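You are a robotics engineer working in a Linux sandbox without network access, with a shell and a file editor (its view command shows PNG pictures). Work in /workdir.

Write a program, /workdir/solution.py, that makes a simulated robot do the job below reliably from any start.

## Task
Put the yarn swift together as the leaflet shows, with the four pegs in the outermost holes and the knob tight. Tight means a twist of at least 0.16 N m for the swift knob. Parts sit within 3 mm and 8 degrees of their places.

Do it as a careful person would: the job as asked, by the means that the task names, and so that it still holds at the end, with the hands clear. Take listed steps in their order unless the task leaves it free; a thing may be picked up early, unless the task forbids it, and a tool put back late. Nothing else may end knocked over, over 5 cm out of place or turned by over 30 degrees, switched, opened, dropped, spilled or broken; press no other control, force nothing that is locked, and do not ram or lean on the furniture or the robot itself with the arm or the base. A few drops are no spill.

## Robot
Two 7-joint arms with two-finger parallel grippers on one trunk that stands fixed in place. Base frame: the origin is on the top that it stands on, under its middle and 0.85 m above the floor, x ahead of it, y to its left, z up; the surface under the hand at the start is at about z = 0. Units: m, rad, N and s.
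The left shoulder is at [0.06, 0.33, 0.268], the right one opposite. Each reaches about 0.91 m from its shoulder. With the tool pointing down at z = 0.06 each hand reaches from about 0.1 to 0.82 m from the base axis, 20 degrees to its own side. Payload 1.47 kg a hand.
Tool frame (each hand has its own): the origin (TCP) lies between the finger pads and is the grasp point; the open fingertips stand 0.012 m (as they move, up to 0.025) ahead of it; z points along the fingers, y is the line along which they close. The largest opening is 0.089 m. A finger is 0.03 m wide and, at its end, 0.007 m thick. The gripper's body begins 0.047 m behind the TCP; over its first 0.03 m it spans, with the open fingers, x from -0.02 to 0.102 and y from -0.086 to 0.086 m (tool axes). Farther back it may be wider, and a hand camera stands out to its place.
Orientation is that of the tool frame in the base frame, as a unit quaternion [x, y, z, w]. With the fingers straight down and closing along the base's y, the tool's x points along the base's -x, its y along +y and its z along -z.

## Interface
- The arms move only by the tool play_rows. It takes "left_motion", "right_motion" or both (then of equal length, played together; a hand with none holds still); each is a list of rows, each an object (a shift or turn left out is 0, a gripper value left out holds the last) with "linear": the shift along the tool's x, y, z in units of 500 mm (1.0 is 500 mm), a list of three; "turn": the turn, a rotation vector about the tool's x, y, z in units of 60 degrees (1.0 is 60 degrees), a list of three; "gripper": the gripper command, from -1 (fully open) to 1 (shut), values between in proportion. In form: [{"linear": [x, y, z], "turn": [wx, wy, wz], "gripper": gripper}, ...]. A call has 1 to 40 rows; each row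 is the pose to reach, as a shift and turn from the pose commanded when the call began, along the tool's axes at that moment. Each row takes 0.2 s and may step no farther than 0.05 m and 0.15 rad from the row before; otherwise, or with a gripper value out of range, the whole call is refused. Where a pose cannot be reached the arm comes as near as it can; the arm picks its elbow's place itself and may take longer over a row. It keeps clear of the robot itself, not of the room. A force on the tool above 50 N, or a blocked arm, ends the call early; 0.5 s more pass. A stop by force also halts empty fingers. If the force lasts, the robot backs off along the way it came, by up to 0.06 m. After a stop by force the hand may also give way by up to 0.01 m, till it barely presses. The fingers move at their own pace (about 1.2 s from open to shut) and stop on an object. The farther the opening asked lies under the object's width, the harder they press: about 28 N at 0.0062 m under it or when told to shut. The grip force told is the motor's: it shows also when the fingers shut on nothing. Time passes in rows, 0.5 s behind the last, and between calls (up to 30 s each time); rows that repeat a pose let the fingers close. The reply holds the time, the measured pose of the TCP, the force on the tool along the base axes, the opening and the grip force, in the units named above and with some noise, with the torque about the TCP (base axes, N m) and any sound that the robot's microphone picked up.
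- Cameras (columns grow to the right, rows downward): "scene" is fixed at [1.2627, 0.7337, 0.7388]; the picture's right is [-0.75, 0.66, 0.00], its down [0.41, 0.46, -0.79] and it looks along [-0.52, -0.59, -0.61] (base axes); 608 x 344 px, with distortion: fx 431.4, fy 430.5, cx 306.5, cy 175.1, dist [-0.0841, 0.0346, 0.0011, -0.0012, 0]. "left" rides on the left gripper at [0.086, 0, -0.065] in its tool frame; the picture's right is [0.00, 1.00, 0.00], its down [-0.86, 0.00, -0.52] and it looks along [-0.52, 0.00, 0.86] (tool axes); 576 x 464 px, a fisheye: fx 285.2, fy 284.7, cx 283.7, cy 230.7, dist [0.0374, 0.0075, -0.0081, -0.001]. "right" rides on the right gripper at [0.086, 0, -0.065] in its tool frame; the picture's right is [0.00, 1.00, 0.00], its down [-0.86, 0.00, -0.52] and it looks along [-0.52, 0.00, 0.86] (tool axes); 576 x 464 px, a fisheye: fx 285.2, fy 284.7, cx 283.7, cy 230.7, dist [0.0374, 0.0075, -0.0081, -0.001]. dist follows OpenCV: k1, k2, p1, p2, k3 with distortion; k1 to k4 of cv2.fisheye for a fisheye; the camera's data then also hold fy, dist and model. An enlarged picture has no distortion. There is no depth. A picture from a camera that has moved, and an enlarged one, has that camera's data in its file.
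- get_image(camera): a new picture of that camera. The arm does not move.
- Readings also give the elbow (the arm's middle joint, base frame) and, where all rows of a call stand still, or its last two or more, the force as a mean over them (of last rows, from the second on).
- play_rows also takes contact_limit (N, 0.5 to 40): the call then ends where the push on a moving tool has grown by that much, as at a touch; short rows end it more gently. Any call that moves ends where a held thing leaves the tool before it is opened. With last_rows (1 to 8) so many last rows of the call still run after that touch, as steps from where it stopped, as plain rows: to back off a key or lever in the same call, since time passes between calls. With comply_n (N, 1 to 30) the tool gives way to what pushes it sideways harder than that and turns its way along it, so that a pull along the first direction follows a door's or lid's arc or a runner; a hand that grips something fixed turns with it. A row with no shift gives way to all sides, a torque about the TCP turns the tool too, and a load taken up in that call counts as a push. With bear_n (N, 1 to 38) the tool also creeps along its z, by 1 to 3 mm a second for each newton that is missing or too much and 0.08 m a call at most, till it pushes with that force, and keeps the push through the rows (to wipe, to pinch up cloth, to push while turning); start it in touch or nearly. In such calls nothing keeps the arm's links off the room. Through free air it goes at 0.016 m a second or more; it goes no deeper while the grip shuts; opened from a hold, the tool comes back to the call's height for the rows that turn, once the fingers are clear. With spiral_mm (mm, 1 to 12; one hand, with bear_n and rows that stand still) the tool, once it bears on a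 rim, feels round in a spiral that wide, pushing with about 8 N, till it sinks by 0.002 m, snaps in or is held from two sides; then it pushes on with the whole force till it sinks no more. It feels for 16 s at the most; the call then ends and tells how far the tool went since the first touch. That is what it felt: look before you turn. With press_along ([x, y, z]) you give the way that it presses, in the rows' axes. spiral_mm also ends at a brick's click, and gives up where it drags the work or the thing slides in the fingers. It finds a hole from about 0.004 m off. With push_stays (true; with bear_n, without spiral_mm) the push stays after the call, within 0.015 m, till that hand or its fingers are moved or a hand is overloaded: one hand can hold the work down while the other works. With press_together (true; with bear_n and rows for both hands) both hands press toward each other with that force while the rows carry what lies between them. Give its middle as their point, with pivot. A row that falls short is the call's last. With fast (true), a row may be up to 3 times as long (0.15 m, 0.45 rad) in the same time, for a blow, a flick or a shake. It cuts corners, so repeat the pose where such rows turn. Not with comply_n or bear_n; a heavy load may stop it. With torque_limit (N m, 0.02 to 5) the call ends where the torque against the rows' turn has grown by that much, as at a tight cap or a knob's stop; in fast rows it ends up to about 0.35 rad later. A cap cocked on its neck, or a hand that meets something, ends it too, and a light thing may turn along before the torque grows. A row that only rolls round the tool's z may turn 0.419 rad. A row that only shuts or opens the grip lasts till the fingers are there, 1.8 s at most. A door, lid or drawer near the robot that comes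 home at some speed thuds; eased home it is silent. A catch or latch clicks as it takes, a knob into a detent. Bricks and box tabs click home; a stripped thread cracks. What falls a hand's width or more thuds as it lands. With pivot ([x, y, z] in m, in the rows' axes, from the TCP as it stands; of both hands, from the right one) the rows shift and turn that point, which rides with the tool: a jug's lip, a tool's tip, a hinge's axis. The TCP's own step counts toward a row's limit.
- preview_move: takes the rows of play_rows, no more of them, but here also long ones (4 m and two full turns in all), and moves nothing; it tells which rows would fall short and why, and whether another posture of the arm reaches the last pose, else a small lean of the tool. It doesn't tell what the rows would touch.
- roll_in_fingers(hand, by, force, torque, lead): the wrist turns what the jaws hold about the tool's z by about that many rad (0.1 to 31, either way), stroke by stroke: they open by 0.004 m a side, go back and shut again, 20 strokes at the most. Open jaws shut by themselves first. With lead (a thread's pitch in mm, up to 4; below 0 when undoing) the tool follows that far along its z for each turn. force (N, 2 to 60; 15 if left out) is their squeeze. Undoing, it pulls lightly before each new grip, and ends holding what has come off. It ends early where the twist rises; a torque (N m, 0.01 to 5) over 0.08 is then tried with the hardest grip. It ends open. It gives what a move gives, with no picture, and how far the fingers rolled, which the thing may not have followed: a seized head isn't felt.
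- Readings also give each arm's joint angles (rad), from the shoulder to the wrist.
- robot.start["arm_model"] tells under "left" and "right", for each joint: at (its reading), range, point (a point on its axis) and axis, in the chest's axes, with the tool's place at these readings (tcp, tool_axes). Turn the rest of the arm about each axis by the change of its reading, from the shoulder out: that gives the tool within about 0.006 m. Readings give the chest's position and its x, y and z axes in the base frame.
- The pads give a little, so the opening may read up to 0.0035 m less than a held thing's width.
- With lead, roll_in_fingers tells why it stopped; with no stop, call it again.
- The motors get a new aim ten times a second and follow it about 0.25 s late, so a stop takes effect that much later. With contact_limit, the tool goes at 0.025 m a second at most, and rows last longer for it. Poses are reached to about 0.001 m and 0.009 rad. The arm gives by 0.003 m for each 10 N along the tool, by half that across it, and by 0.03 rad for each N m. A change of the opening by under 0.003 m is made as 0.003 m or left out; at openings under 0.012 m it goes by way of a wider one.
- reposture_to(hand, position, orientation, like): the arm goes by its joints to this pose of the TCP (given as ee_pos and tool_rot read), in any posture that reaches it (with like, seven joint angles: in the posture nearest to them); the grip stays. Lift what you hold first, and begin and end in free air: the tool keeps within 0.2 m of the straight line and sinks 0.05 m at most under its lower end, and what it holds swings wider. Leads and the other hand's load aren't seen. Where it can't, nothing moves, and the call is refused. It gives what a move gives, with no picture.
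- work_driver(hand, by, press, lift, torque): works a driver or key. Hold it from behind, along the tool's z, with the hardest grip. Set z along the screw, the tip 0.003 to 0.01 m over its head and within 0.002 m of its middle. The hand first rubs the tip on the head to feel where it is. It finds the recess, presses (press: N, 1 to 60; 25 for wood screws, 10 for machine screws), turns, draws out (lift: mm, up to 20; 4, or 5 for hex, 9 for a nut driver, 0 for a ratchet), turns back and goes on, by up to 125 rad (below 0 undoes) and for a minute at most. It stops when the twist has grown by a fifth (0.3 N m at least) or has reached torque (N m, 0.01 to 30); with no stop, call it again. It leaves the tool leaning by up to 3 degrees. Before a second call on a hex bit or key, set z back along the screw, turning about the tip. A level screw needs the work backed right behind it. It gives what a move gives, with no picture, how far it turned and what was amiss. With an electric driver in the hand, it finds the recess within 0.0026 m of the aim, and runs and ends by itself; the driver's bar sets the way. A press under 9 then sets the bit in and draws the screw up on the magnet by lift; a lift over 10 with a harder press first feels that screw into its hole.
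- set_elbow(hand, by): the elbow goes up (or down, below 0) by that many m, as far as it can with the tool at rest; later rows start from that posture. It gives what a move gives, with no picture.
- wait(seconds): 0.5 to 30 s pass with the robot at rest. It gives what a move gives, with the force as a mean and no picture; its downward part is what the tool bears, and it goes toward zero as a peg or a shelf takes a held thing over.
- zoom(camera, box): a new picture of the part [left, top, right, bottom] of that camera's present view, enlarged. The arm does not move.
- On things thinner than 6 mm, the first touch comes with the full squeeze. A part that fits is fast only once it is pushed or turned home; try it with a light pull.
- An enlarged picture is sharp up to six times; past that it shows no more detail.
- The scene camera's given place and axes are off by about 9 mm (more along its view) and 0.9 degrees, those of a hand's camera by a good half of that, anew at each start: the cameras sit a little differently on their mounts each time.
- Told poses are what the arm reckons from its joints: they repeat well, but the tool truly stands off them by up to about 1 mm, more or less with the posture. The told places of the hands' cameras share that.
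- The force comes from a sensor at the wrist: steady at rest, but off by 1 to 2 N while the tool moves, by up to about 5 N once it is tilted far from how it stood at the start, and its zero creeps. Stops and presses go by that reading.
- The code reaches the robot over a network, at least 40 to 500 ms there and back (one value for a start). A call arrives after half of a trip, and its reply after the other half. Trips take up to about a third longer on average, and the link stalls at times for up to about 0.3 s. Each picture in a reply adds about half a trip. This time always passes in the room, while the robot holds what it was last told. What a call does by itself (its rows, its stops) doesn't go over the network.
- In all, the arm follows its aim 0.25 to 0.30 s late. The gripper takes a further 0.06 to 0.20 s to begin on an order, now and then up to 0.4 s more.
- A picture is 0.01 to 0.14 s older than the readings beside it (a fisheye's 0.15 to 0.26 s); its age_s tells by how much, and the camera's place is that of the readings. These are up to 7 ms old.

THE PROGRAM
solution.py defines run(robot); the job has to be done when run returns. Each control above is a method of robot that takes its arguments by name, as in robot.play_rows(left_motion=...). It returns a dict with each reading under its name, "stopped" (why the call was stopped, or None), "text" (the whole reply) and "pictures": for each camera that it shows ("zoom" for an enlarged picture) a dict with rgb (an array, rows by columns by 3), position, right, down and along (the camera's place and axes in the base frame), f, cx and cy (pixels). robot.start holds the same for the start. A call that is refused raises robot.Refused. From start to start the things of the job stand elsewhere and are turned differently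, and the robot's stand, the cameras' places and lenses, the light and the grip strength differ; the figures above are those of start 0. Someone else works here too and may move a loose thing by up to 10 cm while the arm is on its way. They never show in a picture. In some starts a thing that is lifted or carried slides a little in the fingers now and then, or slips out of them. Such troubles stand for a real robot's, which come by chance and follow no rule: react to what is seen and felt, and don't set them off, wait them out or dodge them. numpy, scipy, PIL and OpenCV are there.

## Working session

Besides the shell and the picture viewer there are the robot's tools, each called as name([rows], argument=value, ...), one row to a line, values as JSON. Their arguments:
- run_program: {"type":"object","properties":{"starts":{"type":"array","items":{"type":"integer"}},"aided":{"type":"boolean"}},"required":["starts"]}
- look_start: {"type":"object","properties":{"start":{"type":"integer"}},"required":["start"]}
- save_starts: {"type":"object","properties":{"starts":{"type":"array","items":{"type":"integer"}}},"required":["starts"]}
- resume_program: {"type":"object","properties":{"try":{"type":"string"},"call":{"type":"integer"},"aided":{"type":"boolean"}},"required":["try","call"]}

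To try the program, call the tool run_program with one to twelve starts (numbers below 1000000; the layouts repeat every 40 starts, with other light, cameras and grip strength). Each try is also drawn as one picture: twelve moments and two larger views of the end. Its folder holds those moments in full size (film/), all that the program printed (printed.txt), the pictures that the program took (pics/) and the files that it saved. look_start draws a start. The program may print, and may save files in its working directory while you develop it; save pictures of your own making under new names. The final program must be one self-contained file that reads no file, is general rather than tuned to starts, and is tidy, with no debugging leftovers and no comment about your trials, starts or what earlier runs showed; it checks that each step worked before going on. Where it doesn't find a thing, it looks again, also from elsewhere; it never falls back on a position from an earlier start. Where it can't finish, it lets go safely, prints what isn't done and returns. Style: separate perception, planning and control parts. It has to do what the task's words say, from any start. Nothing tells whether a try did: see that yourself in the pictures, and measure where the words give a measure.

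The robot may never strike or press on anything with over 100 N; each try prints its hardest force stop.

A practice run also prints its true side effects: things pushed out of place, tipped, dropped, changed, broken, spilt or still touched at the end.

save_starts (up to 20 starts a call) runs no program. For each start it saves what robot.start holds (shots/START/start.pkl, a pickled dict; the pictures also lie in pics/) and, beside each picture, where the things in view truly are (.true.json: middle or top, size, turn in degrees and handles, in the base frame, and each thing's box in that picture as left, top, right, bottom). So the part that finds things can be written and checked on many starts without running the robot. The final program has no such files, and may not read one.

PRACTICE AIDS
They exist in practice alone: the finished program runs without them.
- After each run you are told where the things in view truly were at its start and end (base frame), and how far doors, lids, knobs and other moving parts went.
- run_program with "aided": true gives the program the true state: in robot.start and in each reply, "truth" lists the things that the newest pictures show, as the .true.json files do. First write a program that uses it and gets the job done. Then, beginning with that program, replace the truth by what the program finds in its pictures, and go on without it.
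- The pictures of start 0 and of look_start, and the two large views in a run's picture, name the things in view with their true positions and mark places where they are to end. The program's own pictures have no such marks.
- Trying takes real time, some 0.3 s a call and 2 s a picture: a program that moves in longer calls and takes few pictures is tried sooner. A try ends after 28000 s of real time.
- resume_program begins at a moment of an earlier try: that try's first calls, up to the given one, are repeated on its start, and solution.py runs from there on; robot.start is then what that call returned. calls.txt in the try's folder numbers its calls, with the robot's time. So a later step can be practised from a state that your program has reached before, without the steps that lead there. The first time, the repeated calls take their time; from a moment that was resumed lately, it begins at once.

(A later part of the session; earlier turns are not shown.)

```bash
cd /workdir && cat /tmp/src_v3/*.py > solution.py && python3 -c "compile(open('solution.py').read(),'s','exec')" && wc -l solution.py && cat src/f_control.py
```

```text
2261 solution.py


# ======================================================================================
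# Control: one hand
# ======================================================================================

class Trouble(Exception):
    """A step did not go as planned; the job looks again and tries anew."""


class Refusal(Trouble):
    """The robot has refused a move."""


class Slipped(Exception):
    """The part has left the fingers."""


class Impossible(Exception):
    """The job cannot be finished."""


class Link:
    """The robot, with its newest readings."""

    def __init__(self, robot):
        self.robot, self.readings = robot, robot.start

    def call(self, name, **arguments):
        reply = getattr(self.robot, name)(**arguments)
        if 'left_ee_pos' in reply:
            self.readings = reply
        return reply


class Hand:
    def __init__(self, link, side):
        self.link, self.side = link, side
        self.lens = View(link.robot.start['pictures'][side])
        self.mount = inverse(self.tool) @ self.lens.pose
        self.calibrated = False
        self.thing, self.hold = None, None  # what the fingers hold, and its pose in the tool frame
        self.source = None                  # that thing's pose before, how far it was lifted, and in which posture

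    def reading(self, name):
        return np.array(self.link.readings[f'{self.side}_{name}'], float)

    @property
    def tool(self):
        return pose(self.reading('ee_pos'), Rotation.from_quat(self.reading('tool_rot')).as_matrix())

    @property
    def joints(self):
        return self.reading('joint angles')

    @property
    def reach(self):
        return Reach(self.side, self.tool, self.joints)

    @property
    def opening(self):
        return float(np.clip(self.reading('width'), 0, FULL_OPENING))

    def spheres(self):
        """Spheres that cover the hand and its load, in the tool frame."""
        load = [part_spheres(self.thing.kind, self.hold)] if self.thing else []
        return np.concatenate([hand_spheres(self.opening), *load])

    def near(self, thing):
        """The corners of the thing that lie near the fingers."""
        return thing.hull()[length(thing.hull() - origin(self.tool)) < 0.125]

    def act(self, name, **arguments):
        """Makes a call that moves this hand and tells why it was stopped, if it was."""
        try:
            reply = self.link.call(name, **arguments)
        except self.link.robot.Refused as refusal:
            raise Refusal(f'{name} was refused: {refusal}') from None
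        if self.thing:
            self.thing.pose = self.tool @ self.hold
            if self.opening < self.thing.kind.width - 0.007 or 'left the tool' in (reply['stopped'] or ''):
                self.thing = None
                raise Slipped('the part slipped out of the fingers')
        return reply['stopped']

    def play(self, targets, **options):
        """Goes through these tool poses, a row for each."""
        rows = [{'linear': (origin(T) / 0.5).tolist(), 'turn': (rotation_vector(T) / np.radians(60)).tolist()}
                for T in inverse(self.tool) @ np.array(targets)]
        return self.act('play_rows', **{f'{self.side}_motion': rows}, **options)

    def slide(self, target, step=0.03, **options):
        """Goes straight to the tool pose, by at most that step in each row."""
        change = inverse(self.tool) @ target
        count = np.clip(np.ceil(max(length(origin(change)) / step, length(rotation_vector(change)) / 0.11)), 1, 40)
        return self.play(between(self.tool, target, int(count) + 1)[1:], **options)

    def move(self, target, step=0.03):
        """Slides through free air."""
        stopped = self.slide(target, step)
        if not stopped and length(origin(self.tool) - origin(target)) > 0.003:
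            stopped = self.slide(target, step)
        if stopped or length(origin(self.tool) - origin(target)) > 0.006:
            raise Trouble(f'the hand did not get there: {stopped}')

    def swing(self, reach):
        """Goes by the joints to the tool pose, in that posture."""
        turn = Rotation.from_matrix(axes(reach.tool)).as_quat()
        stopped = self.act('reposture_to', hand=self.side, position=origin(reach.tool).tolist(),
                           orientation=turn.tolist(), like=reach.posture.tolist())
        if stopped:
            raise Trouble(f'the arm did not get there: {stopped}')

    def line_up(self, target, point=np.zeros(3), tolerance=0.0003):
        """Brings a point of the tool frame to its place in the target pose.

        The joints stick a little, but alike on like moves; so each try comes down from above and makes up for the last miss.
        """
        self.move(target)
        for _ in range(4):
            miss = origin(target @ pose(point)) - origin(self.tool @ pose(point))
            if length(level(miss)) < tolerance:
                break
            self.play([shifted(self.tool, miss + height * Z) for height in (0.004, 0.008, 0.008, 0.004, 0.0)])

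    def spiral(self):
        """Presses straight down and feels round till the held part sinks, then pushes it on."""
        down = axes(self.tool).T @ -Z
        self.act('play_rows', **{f'{self.side}_motion': [{}]}, bear_n=6, spiral_mm=4, press_along=down.tolist())

    def grip(self, opening):
        command = float(np.clip(1 - 2 * opening / FULL_OPENING, -1, 1))
        self.act('play_rows', **{f'{self.side}_motion': [{'gripper': command}]})

    def release(self):
        kind, self.thing = self.thing.kind, None
        self.grip(release_opening(kind))

    def draw_back(self):
        self.move(backed_off(self.tool, RETREAT), 0.01)
        self.rest()

    def roll(self, angle, torque):
        """Turns the knob between the fingers along its thread, and tells why that stopped."""
        lead = float(np.copysign(THREAD_LEAD, angle))
        return self.act('roll_in_fingers', hand=self.side, by=angle, force=15, torque=torque, lead=lead)

    def rest(self):
        """Lets the arm settle and tells the force on the tool."""
        self.act('wait', seconds=0.5)
        return self.reading('contact_force')

    def view(self, points=None):
        """A picture from where the hand stands, with the fingers still in it; enlarged round the points if there are any."""
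        if points is None:
            picture = self.link.call('get_image', camera=self.side)['pictures'][self.side]
            return View(picture, self.tool @ self.mount)
        self.lens.pose = self.tool @ self.mount
        size = np.array(self.lens.clear.shape[::-1])
        pixels = np.clip(self.lens.project(points), 0, size)
        half = np.clip(np.ptp(pixels, axis=0).max() / 2 + 12, 48, 180)
        centre = np.clip((pixels.min(0) + pixels.max(0)) / 2, half, size - half)
        box = [int(value) for value in (*(centre - half), *(centre + half))]
        picture = self.link.call('zoom', camera=self.side, box=box)['pictures']['zoom']
        return View(picture, self.tool @ self.mount)

    def look(self, points=None):
        """A view with the gripper masked."""
        return self.view(points).hide([place(self.tool, hull) for hull in gripper_hulls(self.opening)])

    def field_of_view(self):
        """A view in the tool frame, masked where the gripper and its load hide the room."""
        view = copy.deepcopy(self.lens)
        view.pose = self.mount
        return view.hide(gripper_hulls(self.opening) + [Thing(self.thing.kind, self.hold).hull()])

    def calibrate(self):
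        """Finds how the camera sits on its mount, by the open fingers."""
        fingers = np.split(place(self.tool, OPEN_FINGERS.edges[:, 0]), 2)
        mount = find_mount([self.view(points) for points in fingers], self.tool)
        if mount is not None:
            self.mount, self.calibrated = mount, True


# ======================================================================================
# Control: getting about and looking
# ======================================================================================

class Crew:
    """Both hands at the table: takes them from place to place and keeps the scene up to date by their cameras."""

    def __init__(self, robot):
        self.link = Link(robot)
        self.hands = {side: Hand(self.link, side) for side in SIDES}
        self.scene = Scene(pose(BOARD_SIZE[2] * Z))
        self.planner = Planner(robot.start, self.scene)
        self.working = None

    def joints(self):
        return {side: hand.joints for side, hand in self.hands.items()}

    def holder(self, thing):
        return next((hand for hand in self.hands.values() if hand.thing is thing), None)

    def bias(self):
        """The cost of using each hand; changing hands takes time."""
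        return {side: 3.0 * (self.working not in (None, side)) for side in SIDES}

    def route(self, hand, reach):
        """The way for the hand; a load that is boxed in is first taken aside."""
        route = self.planner.route(hand.reach, reach, hand.spheres(), [hand.thing])
        if route.cost > RISKY and hand.thing:
            step = self.planner.sidestep(hand.reach, hand.spheres(), [hand.thing])
            if step:
                hand.move(step.tool, 0.01)
                route = self.planner.route(hand.reach, reach, hand.spheres(), [hand.thing])
        return route

    def make_room(self, hand, route):
        """Gets the other arm out of the way of this one."""
        self.working, other = hand.side, self.hands[OTHER[hand.side]]
        if self.planner.arm_gap(hand.side, route.postures, hand.spheres(), other.joints[None])[0] < 0.09:
            self.travel(self.planner.parking(other.side, other.joints, route.postures, hand.spheres()), busy=False)
        if self.planner.arm_gap(hand.side, route.postures, hand.spheres(), other.joints[None], 0.0)[0] < 0:
            raise Trouble('the other arm is in the way')

    def swing(self, hand, reach, splits=2):
        """Takes the hand by its joints to the reach; a way that the robot refuses as a whole is gone in halves."""
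        try:
            hand.swing(reach)
        except Refusal:
            if not splits:
                raise
            halfway = (hand.joints + reach.posture) / 2
            for stop in (Reach(hand.side, self.planner.arms[hand.side].tool(halfway), halfway), reach):
                self.swing(hand, stop, splits - 1)

    def follow(self, hand, route, reach):
        """Goes along the route; False if the arm has to plan anew, since it has risen in another posture."""
        if route.stops:
            rise, *others = route.stops
            if length(origin(rise.tool) - origin(hand.tool)) > 0.002:
                hand.move(rise.tool)
                if np.abs(hand.joints - rise.posture).max() > 0.5:
                    return False
            for stop in others:
                self.swing(hand, stop)
        if not route.stops or route.stops[-1] is not reach:
            hand.move(reach.tool)
        return True

    def travel(self, reach, busy=True, risk=COLLISION):
        """Takes a hand to a tool pose, by a route that costs less than the risk; a busy hand has the right of way."""
        if reach is None:
            raise Trouble('there is no way to get there')
        hand = self.hands[reach.side]
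        try:
            for _ in range(4):
                route = self.route(hand, reach)
                if route.cost >= risk:
                    break
                if busy:
                    self.make_room(hand, route)
                if self.follow(hand, route, reach):
                    return hand
            raise Trouble('there is no safe way to get there')
        except Trouble:
            self.planner.shunned[hand.side].append(reach.posture)
            raise

    def go_and_see(self, target, distance, avoid=(), subject=None, sides=SIDES):
        """Takes the handiest camera to that distance over the target, and returns its hand."""
        options = [self.planner.viewpoint(target, distance, hand.side, hand.joints, hand.mount, avoid, subject)
                   for hand in self.hands.values() if hand.side in sides and not hand.thing]
        bias = self.bias()
        best = min(filter(None, options), key=lambda reach: reach.cost + bias[reach.side], default=None)
        hand = self.travel(best, risk=RISKY)
        if hand.opening < FULL_OPENING - 0.002:
            hand.grip(FULL_OPENING)
        hand.rest()
        if not hand.calibrated:
            hand.calibrate()
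        return hand

    def watch(self, hand, thing, points=None):
        """An enlarged view of the thing, or of these points of it, with all masked that may hide it."""
        return self.scene.mask(hand.look(thing.hull() if points is None else points), thing)

    def measure(self, hand, thing, spread, points=None):
        """Fits a thing that has moved by about the spread, in its own axes, and keeps the pose if it is good."""
        view = self.watch(hand, thing, points)
        found = fit([view], shape_at(thing.kind, thing.pose), thing.pose, spread, axes(thing.pose))
        if found.good:
            thing.pose = found.pose
        return found

    def measure_hold(self, hand):
        """Finds how the part sits in the fingers; False if the picture shows it neither so nor as it was."""
        thing = hand.thing
        found = fit_held(thing.kind, hand.look(hand.near(thing)), thing.pose)
        if found.good:
            thing.pose, hand.hold = found.pose, inverse(hand.tool) @ found.pose
        return found.support > FAIR_SUPPORT or found.hidden

    def measure_cross(self, hand, arm):
        """Finds how an arm on the spindle has turned, and with it the rest of the cross; False if it is not seen."""
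        cross = self.scene.cross()
        found = fit_turned(self.scene.mask(hand.look(), arm, [thing for thing in cross if thing.kind in ARMS]), arm)
        if found.support > FAIR_SUPPORT:
            change = found.pose @ inverse(arm.pose)
            for thing in cross:
                thing.pose = change @ thing.pose
        return found.support > FAIR_SUPPORT

    def check_swift(self):
        """Looks anew from above at where the foot stands, and at how the cross has turned on it."""
        foot, = self.scene.of(FOOT)
        before = origin(foot.pose)
        hand = self.go_and_see(before, 0.34)
        if self.measure(hand, foot, [0.003, 0.003, 0.0007, 0, 0, 0]).support < FAIR_SUPPORT:
            hand = self.search(foot)
        for thing in self.scene.fitted:
            thing.pose = shifted(thing.pose, level(origin(foot.pose) - before))
        if self.scene.cross():
            self.measure_cross(hand, self.scene.cross()[0])

    def spot(self, hand, overview, kind, rough):
        """Yields the things of this kind that the scene does not have yet: guessed in the overview, proved enlarged."""
        cast = red_cast(overview, self.scene.board)
        for guess in rough:
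            thing = Thing(kind, guess)
            if self.scene.is_taken(thing):
                continue
            around = origin(guess) + (thing.hull() - origin(guess)) * (1.8 if kind in (WASHER, KNOB) else 1.15)
            view = self.scene.mask(copy.deepcopy(overview) if kind in ARMS else hand.look(around), thing)
            found = settle_pose(kind, view, guess, 0.008 if kind is PEG else 0.005)
            thing.pose = found.pose
            if found.support > SURE_SUPPORT and shows(view, thing, cast) and not self.scene.is_taken(thing):
                yield thing

    def find_the_board(self):
        """Finds the board roughly in the first pictures and exactly from above, or else by looks round the table."""
        rough = find_board([View(self.link.robot.start['pictures']['scene'])] + [hand.look() for hand in self.hands.values()])
        looks = [(0.5 * heading(angle), 0.5) for angle in np.radians([0, -40, 40, -75, 75])]
        if rough is not None:
            self.scene.board, self.scene.racks = rough, [unseen_room(rough)]
            looks.insert(0, (origin(rough), 0.34))
        for target, distance in looks:
            with contextlib.suppress(Trouble):
                found = fit_board(self.go_and_see(target, distance).look(), rough)
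                if found.support > FAIR_SUPPORT and not found.hidden:
                    self.scene.board = found.pose
                    return
        raise Impossible('the board with the kit was not found')

    def stations(self, near):
        """Points over the board and then round it to look down on, those near the given point first."""
        over, around = (place(self.scene.board, lattice(along, across, [0.0]))
                        for along, across in (([0.0, -0.2, 0.2], [0.0]), ([0.0, -0.33, 0.33], [-0.17, 0.17])))
        return [point for group in (over, around) for point in group[np.argsort(length(group - near))]]

    def tour(self, stations, distance):
        """Yields a hand and its view from over each station that one can reach."""
        eyes = []
        for station in stations:
            try:
                hand = self.go_and_see(station, distance, eyes)
            except Trouble:
                continue
            eyes.append(origin(hand.tool @ hand.mount))
            yield hand, hand.look()

    def survey(self):
        """Finds the whole kit."""
        self.find_the_board()
        scene, notches = self.scene, {}
        wanted = {FOOT: 1, PEG: 4, LOWER_ARM: 2, WASHER: 2, KNOB: 1}
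        scene.racks = [unseen_room(scene.board)]
        for hand, overview in self.tour(self.stations(origin(scene.board)), 0.34):
            if not scene.things:
                scene.board = fit_board(overview, scene.board).pose
            for kind in wanted:
                scene.racks = racks_under(scene.of(PEG), scene.board)
                rough = guesses(kind, [overview], scene) if wanted[kind] else []
                for thing in itertools.islice(self.spot(hand, overview, kind, rough), wanted[kind]):
                    if kind in ARMS:
                        notches[thing] = notch_evidence([hand.look(place(thing.pose, ring(0.03, 0.0)))], thing.pose)
                    scene.things.append(thing)
                    wanted[kind] -= 1
            if not any(wanted.values()):
                min(notches, key=notches.get).kind = UPPER_ARM
                return
            scene.racks = [unseen_room(scene.board)]
        raise Impossible('not found: ' + ', '.join(kind.name for kind in wanted if wanted[kind]))

    def search(self, thing, likely=()):
        """Finds a thing that is not where it was, from over its last place first; returns the hand that sees it."""
        last = level(origin(thing.pose))
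        self.scene.things.remove(thing)
        for hand, overview in self.tour([last, *self.stations(last)], 0.32):
            for found in self.spot(hand, overview, thing.kind, [*likely, *stray_guesses(thing.kind, overview, self.scene)]):
                thing.pose = found.pose
                self.scene.things.append(thing)
                return hand
        raise Impossible(f'the {thing.kind.name} was lost')
```

run_program(starts=[200,202,203,208])

```text
start 200: the program ran to its end; ended at 813 s after 420 calls; force stops 0; side effects: none; picture: runs/029_start200/film.png
truly, at the start (base frame, m): swift arm middle [0.75, 0.282, 0.019], turned 180.0 degrees; swift arm middle [0.55, 0.34, 0.019], turned -180.0 degrees; nylon washer middle [0.758, 0.182, 0.014], turned 127.0 degrees; nylon washer middle [0.535, 0.128, 0.014], turned 162.0 degrees; swift peg middle [0.875, 0.187, 0.071], turned 180.0 degrees; swift peg middle [0.805, 0.187, 0.071], turned 180.0 degrees; swift peg middle [0.495, 0.187, 0.071], turned 180.0 degrees; swift peg middle [0.425, 0.187, 0.071], turned 180.0 degrees; swift knob middle [0.407, 0.237, 0.021], turned 35.0 degrees; eyelet press lever middle [0.17, 0.055, 0.299], turned to -0.0 degrees (shut 0.0, open 50.0); label printer power switch middle [0.44, -0.19, 0.073], turned to -7.0 degrees (shut -7.0, open 7.0); parcel scale tare button middle [0.555, -0.164, 0.019], slid to -0.0 (shut 0.0, open 0.002); label printer print button middle [0.345, -0.19, 0.07], slid to -0.0 (shut 0.0, open 0.002); label printer lid middle [0.39, -0.266, 0.095], turned to -0.0 degrees (shut 0.0, open 100.0); label printer middle [0.39, -0.205, 0.034], turned -180.0 degrees; swift foot middle [0.65, 0.187, 0.058], turned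 -180.0 degrees
truly, at the end (base frame, m): swift arm middle [0.65, 0.187, 0.074], turned 159.0 degrees; swift arm middle [0.65, 0.187, 0.074], turned -109.0 degrees; nylon washer middle [0.651, 0.187, 0.059], turned 147.0 degrees; nylon washer middle [0.65, 0.186, 0.089], turned 155.0 degrees; swift peg middle [0.818, 0.122, 0.123], turned 160.0 degrees; swift peg middle [0.71, 0.357, 0.123], turned 178.0 degrees; swift peg middle [0.591, 0.017, 0.123], turned -1.0 degrees; swift peg middle [0.482, 0.252, 0.124], turned -168.0 degrees; swift knob middle [0.65, 0.187, 0.106], turned 66.0 degrees; label printer lid middle [0.39, -0.266, 0.095], turned to -0.0 degrees (shut 0.0, open 100.0); swift foot middle [0.65, 0.187, 0.058], turned 180.0 degrees; label printer plug middle [0.23, -0.399, 0.12], turned -180.0 degrees; swift kit board middle [0.65, 0.242, 0.016], turned 180.0 degrees; label printer power switch middle [0.44, -0.19, 0.073], turned to -7.0 degrees (shut -7.0, open 7.0); label printer print button middle [0.345, -0.19, 0.07], slid to -0.0 (shut 0.0, open 0.002); label printer middle [0.39, -0.205, 0.034], turned -180.0 degrees
truly, parts that move: eyelet press lever turns from 0 (shut) to 50 (open) degrees: -0 at the start, -0 to -0 on the way, -0 at the end; label printer power switch turns from -7 (shut) to 7 (open) degrees: -7 at the start, -7 to -7 on the way, -7 at the end; parcel scale tare button slides from 0 (shut) to 2 (open) mm: -0 at the start, -0 to -0 on the way, -0 at the end; label printer print button slides from 0 (shut) to 2 (open) mm: -0 at the start, -0 to -0 on the way, -0 at the end; label printer lid turns from 0 (shut) to 100 (open) degrees: -0 at the start, -0 to -0 on the way, -0 at the end; eyelet press ram slides from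 0 (shut) to 22 (open) mm: -0 at the start, -0 to -0 on the way, -0 at the end; work table second drawer slides from 0 (shut) to 296 (open) mm: 0 at the start, 0 to 0 on the way, 0 at the end; work table third drawer slides from 0 (shut) to 296 (open) mm: 0 at the start, 0 to 0 on the way, 0 at the end
Trying again: no hand can get at the knob.

start 202: the program ran to its end; ended at 690 s after 332 calls; force stops 0; side effects: none; picture: runs/029_start202/film.png
truly, at the start (base frame, m): swift arm middle [0.75, 0.282, 0.019], turned 180.0 degrees; swift arm middle [0.55, 0.34, 0.019], turned -180.0 degrees; nylon washer middle [0.745, 0.157, 0.014], turned 180.0 degrees; nylon washer middle [0.395, 0.114, 0.013], turned -2.0 degrees; swift peg middle [0.875, 0.187, 0.071], turned 180.0 degrees; swift peg middle [0.805, 0.187, 0.071], turned 180.0 degrees; swift peg middle [0.495, 0.187, 0.071], turned 180.0 degrees; swift peg middle [0.425, 0.187, 0.071], turned 180.0 degrees; swift knob middle [0.542, 0.227, 0.021], turned -116.0 degrees; eyelet press lever middle [0.17, 0.055, 0.299], turned to -0.0 degrees (shut 0.0, open 50.0); label printer power switch middle [0.44, -0.19, 0.073], turned to -7.0 degrees (shut -7.0, open 7.0); label printer print button middle [0.345, -0.19, 0.07], slid to -0.0 (shut 0.0, open 0.002); label printer lid middle [0.39, -0.266, 0.095], turned to -0.0 degrees (shut 0.0, open 100.0); eyelet press ram middle [0.17, 0.03, 0.109], slid to -0.0 (shut 0.0, open 0.022); label printer middle [0.39, -0.205, 0.034], turned -180.0 degrees; parcel scale tare button middle [0.555, -0.164, 0.019], slid to -0.0 (shut 0.0, open 0.002)
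truly, at the end (base frame, m): swift arm middle [0.649, 0.187, 0.074], turned -151.0 degrees; swift arm middle [0.65, 0.187, 0.074], turned 119.0 degrees; nylon washer middle [0.649, 0.187, 0.059], turned -156.0 degrees; nylon washer middle [0.649, 0.187, 0.089], turned 95.0 degrees; swift peg middle [0.806, 0.276, 0.123], turned 177.0 degrees; swift peg middle [0.738, 0.03, 0.123], turned 120.0 degrees; swift peg middle [0.561, 0.343, 0.123], turned -152.0 degrees; swift peg middle [0.492, 0.098, 0.124], turned 121.0 degrees; swift knob middle [0.65, 0.187, 0.106], turned -67.0 degrees; label printer lid middle [0.39, -0.266, 0.095], turned to -0.0 degrees (shut 0.0, open 100.0); swift foot middle [0.65, 0.187, 0.058], turned 180.0 degrees; label printer plug middle [0.23, -0.399, 0.12], turned -180.0 degrees; eyelet press lever middle [0.17, 0.055, 0.299], turned to -0.0 degrees (shut 0.0, open 50.0); swift kit board middle [0.65, 0.242, 0.016], turned 180.0 degrees; label printer power switch middle [0.44, -0.19, 0.073], turned to -7.0 degrees (shut -7.0, open 7.0); label printer print button middle [0.345, -0.19, 0.07], slid to -0.0 (shut 0.0, open 0.002)
truly, parts that move: eyelet press lever turns from 0 (shut) to 50 (open) degrees: -0 at the start, -0 to -0 on the way, -0 at the end; label printer power switch turns from -7 (shut) to 7 (open) degrees: -7 at the start, -7 to -7 on the way, -7 at the end; label printer print button slides from 0 (shut) to 2 (open) mm: -0 at the start, -0 to -0 on the way, -0 at the end; label printer lid turns from 0 (shut) to 100 (open) degrees: -0 at the start, -0 to -0 on the way, -0 at the end; eyelet press ram slides from 0 (shut) to 22 (open) mm: -0 at the start, -0 to -0 on the way, -0 at the end; parcel scale tare button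 slides from 0 (shut) to 2 (open) mm: -0 at the start, -0 to -0 on the way, -0 at the end; work table second drawer slides from 0 (shut) to 296 (open) mm: 0 at the start, 0 to 0 on the way, 0 at the end; work table third drawer slides from 0 (shut) to 296 (open) mm: 0 at the start, 0 to 0 on the way, 0 at the end

start 203: the program ran to its end; ended at 728 s after 373 calls; force stops 0; side effects: none; picture: runs/029_start203/film.png
truly, at the start (base frame, m): swift arm middle [0.19, -0.235, 0.019], turned -45.0 degrees; swift arm middle [0.29, -0.417, 0.019], turned -45.0 degrees; nylon washer middle [0.267, -0.147, 0.014], turned -28.0 degrees; nylon washer middle [0.581, -0.388, 0.013], turned 35.0 degrees; swift peg middle [0.168, -0.079, 0.071], turned -45.0 degrees; swift peg middle [0.218, -0.129, 0.071], turned -45.0 degrees; swift peg middle [0.437, -0.348, 0.071], turned -45.0 degrees; swift peg middle [0.486, -0.397, 0.071], turned -45.0 degrees; swift knob middle [0.47, -0.286, 0.021], turned -83.0 degrees; swift foot middle [0.327, -0.238, 0.058], turned -45.0 degrees; eyelet press lever middle [0.76, -0.485, 0.299], turned to -0.0 degrees (shut 0.0, open 50.0); swift kit board middle [0.288, -0.277, 0.016], turned -45.0 degrees; parcel scale tare button middle [0.643, -0.057, 0.019], slid to -0.0 (shut 0.0, open 0.002); eyelet press ram middle [0.778, -0.467, 0.109], slid to -0.0 (shut 0.0, open 0.022); yarn swift leaflet middle [0.453, 0.269, 0.133], turned -46.0 degrees; parcel scale middle [0.665, 0.042, 0.009], turned -45.0 degrees
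truly, at the end (base frame, m): swift arm middle [0.327, -0.239, 0.074], turned -67.0 degrees; swift arm middle [0.328, -0.239, 0.074], turned 23.0 degrees; nylon washer middle [0.328, -0.239, 0.059], turned 9.0 degrees; nylon washer middle [0.327, -0.238, 0.089], turned 89.0 degrees; swift peg middle [0.258, -0.074, 0.124], turned -77.0 degrees; swift peg middle [0.162, -0.308, 0.123], turned -179.0 degrees; swift peg middle [0.397, -0.405, 0.123], turned -63.0 degrees; swift peg middle [0.494, -0.169, 0.123], turned -75.0 degrees; swift knob middle [0.327, -0.238, 0.106], turned -82.0 degrees; swift kit board middle [0.289, -0.277, 0.016], turned -45.0 degrees; swift foot middle [0.327, -0.238, 0.058], turned -45.0 degrees; yarn swift leaflet middle [0.453, 0.269, 0.133], turned -46.0 degrees; knitting machine needle ring middle [0.121, 0.574, 0.181], turned to -0.0 degrees (shut 0.0, open 360.0); work table second drawer middle [0.127, -0.233, -0.146], slid to 0.0 (shut 0.0, open 0.296); knitting machine middle [0.148, 0.537, 0.128], turned -46.0 degrees
truly, parts that move: eyelet press lever turns from 0 (shut) to 50 (open) degrees: -0 at the start, -0 to -0 on the way, -0 at the end; parcel scale tare button slides from 0 (shut) to 2 (open) mm: -0 at the start, -0 to -0 on the way, -0 at the end; eyelet press ram slides from 0 (shut) to 22 (open) mm: -0 at the start, -0 to -0 on the way, -0 at the end; work table third drawer slides from 0 (shut) to 296 (open) mm: 0 at the start, 0 to 0 on the way, 0 at the end; work table second drawer slides from 0 (shut) to 296 (open) mm: 0 at the start, 0 to 0 on the way, 0 at the end; label printer power switch turns from -7 (shut) to 7 (open) degrees: -7 at the start, -7 to -7 on the way, -7 at the end; label printer print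 button slides from 0 (shut) to 2 (open) mm: -0 at the start, -0 to -0 on the way, -0 at the end; knitting machine needle ring turns from 0 (shut) to 360 (open) degrees: -0 at the start, -0 to -0 on the way, -0 at the end
Trying again: the part slipped out of the fingers.

start 208: the program ran to its end; ended at 726 s after 329 calls; force stops 0; side effects: none; picture: runs/029_start208/film.png
truly, at the start (base frame, m): swift arm middle [0.75, 0.282, 0.019], turned 180.0 degrees; swift arm middle [0.55, 0.34, 0.019], turned 180.0 degrees; nylon washer middle [0.741, 0.213, 0.014], turned 76.0 degrees; nylon washer middle [0.512, 0.13, 0.014], turned -146.0 degrees; swift peg middle [0.875, 0.187, 0.071], turned 180.0 degrees; swift peg middle [0.805, 0.187, 0.071], turned 180.0 degrees; swift peg middle [0.495, 0.187, 0.071], turned 180.0 degrees; swift peg middle [0.425, 0.187, 0.071], turned 180.0 degrees; swift knob middle [0.417, 0.107, 0.016], turned 40.0 degrees; label printer power switch middle [0.44, -0.19, 0.073], turned to -7.0 degrees (shut -7.0, open 7.0); label printer print button middle [0.345, -0.19, 0.07], slid to -0.0 (shut 0.0, open 0.002); eyelet press lever middle [0.17, 0.055, 0.299], turned to -0.0 degrees (shut 0.0, open 50.0); parcel scale tare button middle [0.555, -0.164, 0.019], slid to -0.0 (shut 0.0, open 0.002); label printer lid middle [0.39, -0.266, 0.095], turned to -0.0 degrees (shut 0.0, open 100.0); label printer middle [0.39, -0.205, 0.034], turned -180.0 degrees; eyelet press ram middle [0.17, 0.03, 0.109], slid to -0.0 (shut 0.0, open 0.022)
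truly, at the end (base frame, m): swift arm middle [0.65, 0.187, 0.074], turned 157.0 degrees; swift arm middle [0.65, 0.187, 0.074], turned 67.0 degrees; nylon washer middle [0.65, 0.187, 0.059], turned 89.0 degrees; nylon washer middle [0.65, 0.186, 0.089], turned -138.0 degrees; swift peg middle [0.816, 0.117, 0.123], turned 162.0 degrees; swift peg middle [0.721, 0.353, 0.123], turned 179.0 degrees; swift peg middle [0.58, 0.021, 0.123], turned -77.0 degrees; swift peg middle [0.485, 0.258, 0.124], turned -166.0 degrees; swift knob middle [0.65, 0.187, 0.106], turned 86.0 degrees; label printer lid middle [0.39, -0.266, 0.095], turned to -0.0 degrees (shut 0.0, open 100.0); swift foot middle [0.65, 0.187, 0.058], turned 180.0 degrees; swift kit board middle [0.65, 0.242, 0.016], turned 180.0 degrees; label printer plug middle [0.23, -0.399, 0.12], turned -180.0 degrees; label printer power switch middle [0.44, -0.19, 0.073], turned to -7.0 degrees (shut -7.0, open 7.0); label printer print button middle [0.345, -0.19, 0.07], slid to -0.0 (shut 0.0, open 0.002); label printer middle [0.39, -0.205, 0.034], turned -180.0 degrees
truly, parts that move: label printer power switch turns from -7 (shut) to 7 (open) degrees: -7 at the start, -7 to -7 on the way, -7 at the end; label printer print button slides from 0 (shut) to 2 (open) mm: -0 at the start, -0 to -0 on the way, -0 at the end; eyelet press lever turns from 0 (shut) to 50 (open) degrees: -0 at the start, -0 to -0 on the way, -0 at the end; parcel scale tare button slides from 0 (shut) to 2 (open) mm: -0 at the start, -0 to -0 on the way, -0 at the end; label printer lid turns from 0 (shut) to 100 (open) degrees: -0 at the start, -0 to -0 on the way, -0 at the end; eyelet press ram slides from 0 (shut) to 22 (open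) mm: -0 at the start, -0 to -0 on the way, -0 at the end; work table second drawer slides from 0 (shut) to 296 (open) mm: 0 at the start, 0 to 0 on the way, 0 at the end; work table third drawer slides from 0 (shut) to 296 (open) mm: 0 at the start, 0 to 0 on the way, 0 at the end
```

View /workdir/runs/029_start200/film.png

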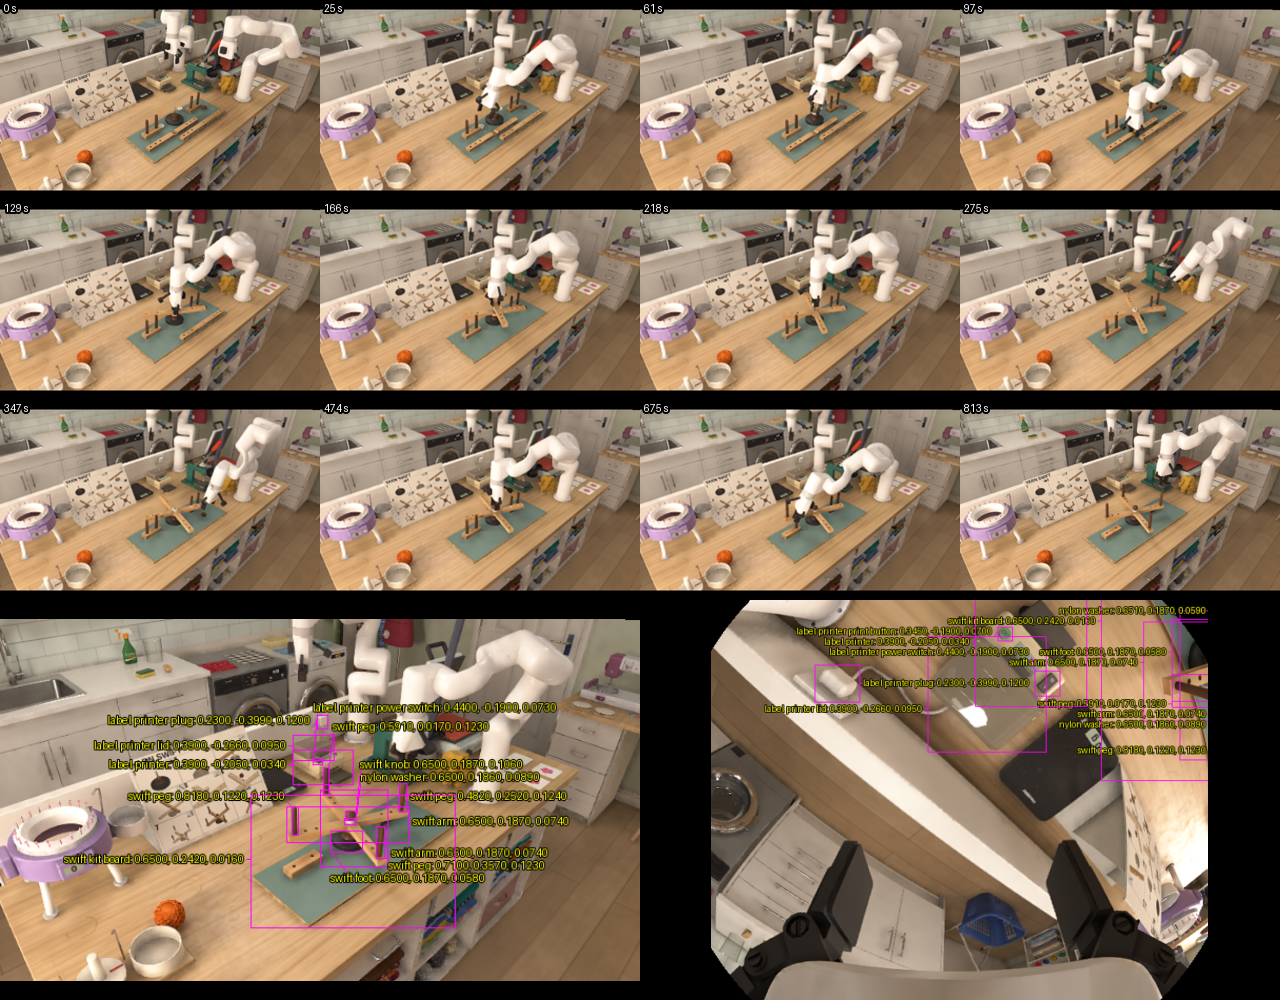

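```bash
cd /workdir && cat runs/029_start200/printed.txt && wc -l runs/029_start200/calls.txt && head -5 runs/029_start200/calls.txt | cut -c1-200 && cat dev/hook.py
```

```text
Trying again: no hand can get at the knob.
420 runs/029_start200/calls.txt
1 0.1 s zoom
2 0.4 s zoom
3 0.9 s zoom
4 1.1 s zoom
5 1.6 s get_image
import pickle, time as _time, traceback, functools
np.set_printoptions(precision=2, suppress=True, linewidth=220)
_LOG = open('log.txt', 'w'); _S = dict(t=0, pic=0, truth=None, depth=0, rec=[], fits=[], t0=_time.time())
def log(*a): print('%5.0f' % _S['t'] + ' ' * (1 + _S['depth']), *a, file=_LOG, flush=True)
def _d(T): return '(%.1f %.1f %.1f)' % tuple(origin(T) * 1000) + ' yaw %.1f tilt %.1f' % (np.degrees(bearing(axis(T, 0))), np.degrees(angle_between(axis(T, 2), Z)))
def _t(T): return '(%.0f %.0f %.0f)' % tuple(origin(T) * 1000) + ' yaw %.0f lean %.0f' % (np.degrees(bearing(axis(T, 1))) - 90, np.degrees(np.arcsin(axis(T, 0)[2])))
_call = Link.call
def call(self, name, **a):
    _t0 = _time.time()
    try: r = _call(self, name, **a)
    except Exception as e: log('REFUSED', name, e); raise
    _S['t'] = r.get('time', _S['t']); _u = _S.setdefault('use', {}).setdefault(name, [0, 0]); _u[0] += 1; _u[1] += _time.time() - _t0
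    if r.get('truth'): _S['truth'] = r['truth']
    if r.get('pictures'): _S['pic'] += 1
    if name in ('play_rows', 'reposture_to', 'roll_in_fingers'):
        h = a.get('hand') or [k for k in a if k.endswith('_motion')][0][:-7]
        extra = ' | '.join(x for x in r['text'].split('\n') if not x.startswith(('left', 'right', 'time', 'chest', 'hardest', 'stops so', 'stopped')))
        if r['stopped'] or extra or 'contact_limit' in a or 'bear_n' in a or name != 'play_rows':
            dq = ' dq %.2f' % np.abs(np.array(a['like']) - r[h + '_joint angles']).max() if 'like' in a else ''
            log(' .', name[:4], h[0], r[h + '_ee_pos'], 'F', r[h + '_contact_force'], 'w', r[h + '_width'], dq, (r['stopped'] or '')[:60], extra[:200])
    return r
Link.call = call
_view = Hand.view
def view(self, points=None):
    v = _view(self, points); v.index = _S['pic']; v.tool = self.tool; v.opening = self.opening; return v
Hand.view = view
_NAMES = {id(k.shape): k.name for k in (FOOT, WASHER, KNOB, PEG, *ARMS)}; _NAMES.update({id(STANDING_PEG): 'speg', id(FELT): 'felt', id(OPEN_FINGERS): 'fingers'})
_TRUE = {'foot': 'swift foot', 'washer': 'nylon washer', 'knob': 'swift knob', 'peg': 'swift peg', 'speg': 'swift peg', LOWER_ARM.name: 'swift arm', UPPER_ARM.name: 'swift arm'}
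def _err(name, T):
    t = _S['truth']; t = t['things'] if isinstance(t, dict) else t or []
    c = [np.array(x['centre']) - (0.049 * Z if name == 'foot' else 0) for x in t if x['name'] == _TRUE.get(name)]
    return 'err %s' % (min((origin(T) - p for p in c), key=length) * 1000).round(1) if c else ''
_fit = fit
def fit(views, shape, guess, spread, along=AXES, search=True):
    r = _fit(views, shape, guess, spread, along, search); name = _NAMES.get(id(shape), 'other')
    if name != 'other':
        log(' f%d p%s' % (len(_S['fits']), getattr(views[0], 'index', '?')), name[-10:], 'sup %.2f' % r.support + ' HIDDEN' * r.hidden, _d(r.pose), 'd', ((origin(r.pose) - origin(guess)) * 1000).round(1), _err(name, r.pose))
        _S['fits'].append(dict(name=name, guess=guess, spread=spread, along=along, pose=r.pose, support=r.support, views=[
            dict(index=getattr(v, 'index', 0), pose=v.pose, focal=v.focal, centre=v.centre, model=v.model, dist=v.dist, tool=getattr(v, 'tool', None), opening=getattr(v, 'opening', None),
                 clear=cv2.imencode('.png', v.clear.astype('u1'))[1]) for v in views]))
    return r
def _wrap(cls, name, before=None, after=None):
    f = getattr(cls, name)
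    @functools.wraps(f)
    def g(self, *a, **k):
        if before: log(name, before(self, *a, **k))
        _S['depth'] += 1
        try: r = f(self, *a, **k)
        except Exception as e: _S['depth'] -= 1; log(name, '!!', type(e).__name__, e); raise
        _S['depth'] -= 1
        if after: log(name, '->', after(self, r, *a, **k))
        return r
    setattr(cls, name, g)
_R = lambda r: r and '%s %s cost %.1f q %s' % (r.side[0], _t(r.tool), r.cost, r.posture)
_wrap(Fitter, 'install', lambda s, t, seat: '=== %s %s' % (t.kind.name, _d(t.pose)))
_wrap(Fitter, 'tighten', lambda s, t: '===')
_wrap(Crew, 'search', lambda s, t, *a: t.kind.name, lambda s, r, t, *a: _d(t.pose))
_wrap(Fitter, 'pick', None, lambda s, r, *a: _R(r))
_wrap(Planner, 'put', None, lambda s, r, *a: _R(r))
_wrap(Planner, 'parking', None, lambda s, r, *a: _R(r))
_wrap(Crew, 'route', None, lambda s, r, h, goal: 'cost %.1f %s to %s' % (r.cost, 'z ' + '/'.join('%.2f' % x.tool[2, 3] for x in r.stops) if r.stops else 'straight', _t(goal.tool)))
_wrap(Crew, 'measure_hold', None, lambda s, r, h: 'hold %s pitch %.1f' % (origin(h.hold) * 1000, np.degrees(np.arcsin(axis(h.hold, 2)[0]))))
_wrap(Hand, 'line_up', None, lambda s, r, target, point=np.zeros(3), **k: (origin(s.tool @ pose(point)) - origin(target @ pose(point))) * 1000)
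_wrap(Fitter, 'lower', None, lambda s, r, *a: 'short %.1f' % (r * 1000))
_wrap(Fitter, 'find_on_seat', None, lambda s, r, h, t, seat: '%s %s %s' % (r, seat.bears(t), (origin(t.pose) - origin(seat.pose)) * 1000))
_wrap(Fitter, 'put_back', lambda s, h: '')
_wrap(Crew, 'check_swift', lambda s: '')
_wrap(Crew, 'survey', None, lambda s, r: '; '.join(t.kind.name[-6:] + _d(t.pose) for t in s.scene.things))
_wrap(Planner, 'sidestep', None, lambda s, r, *a: _R(r))
_wrap(Fitter, 'is_held_sideways', None, lambda s, r, h: r); _wrap(Fitter, 'turn_cross', lambda s, a: a); _wrap(Planner, 'lookout', None, lambda s, r, reach, *a: r and (origin(r.tool) - origin(reach.tool)) * 1000)
_wrap(Fitter, 'hover'); _wrap(Fitter, 'take'); _wrap(Fitter, 'put')
_run = run
def run(robot):
    try: _run(robot)
    except Exception: log(traceback.format_exc()); print(traceback.format_exc()[-600:])
    finally:
        pickle.dump(_S['fits'], open('fits.pkl', 'wb')); log('END real %.0f s, %d pictures' % (_time.time() - _S['t0'], _S['pic']), {k: (v[0], round(v[1])) for k, v in _S.get('use', {}).items()}, 'cpu %.0f' % _time.process_time())
```

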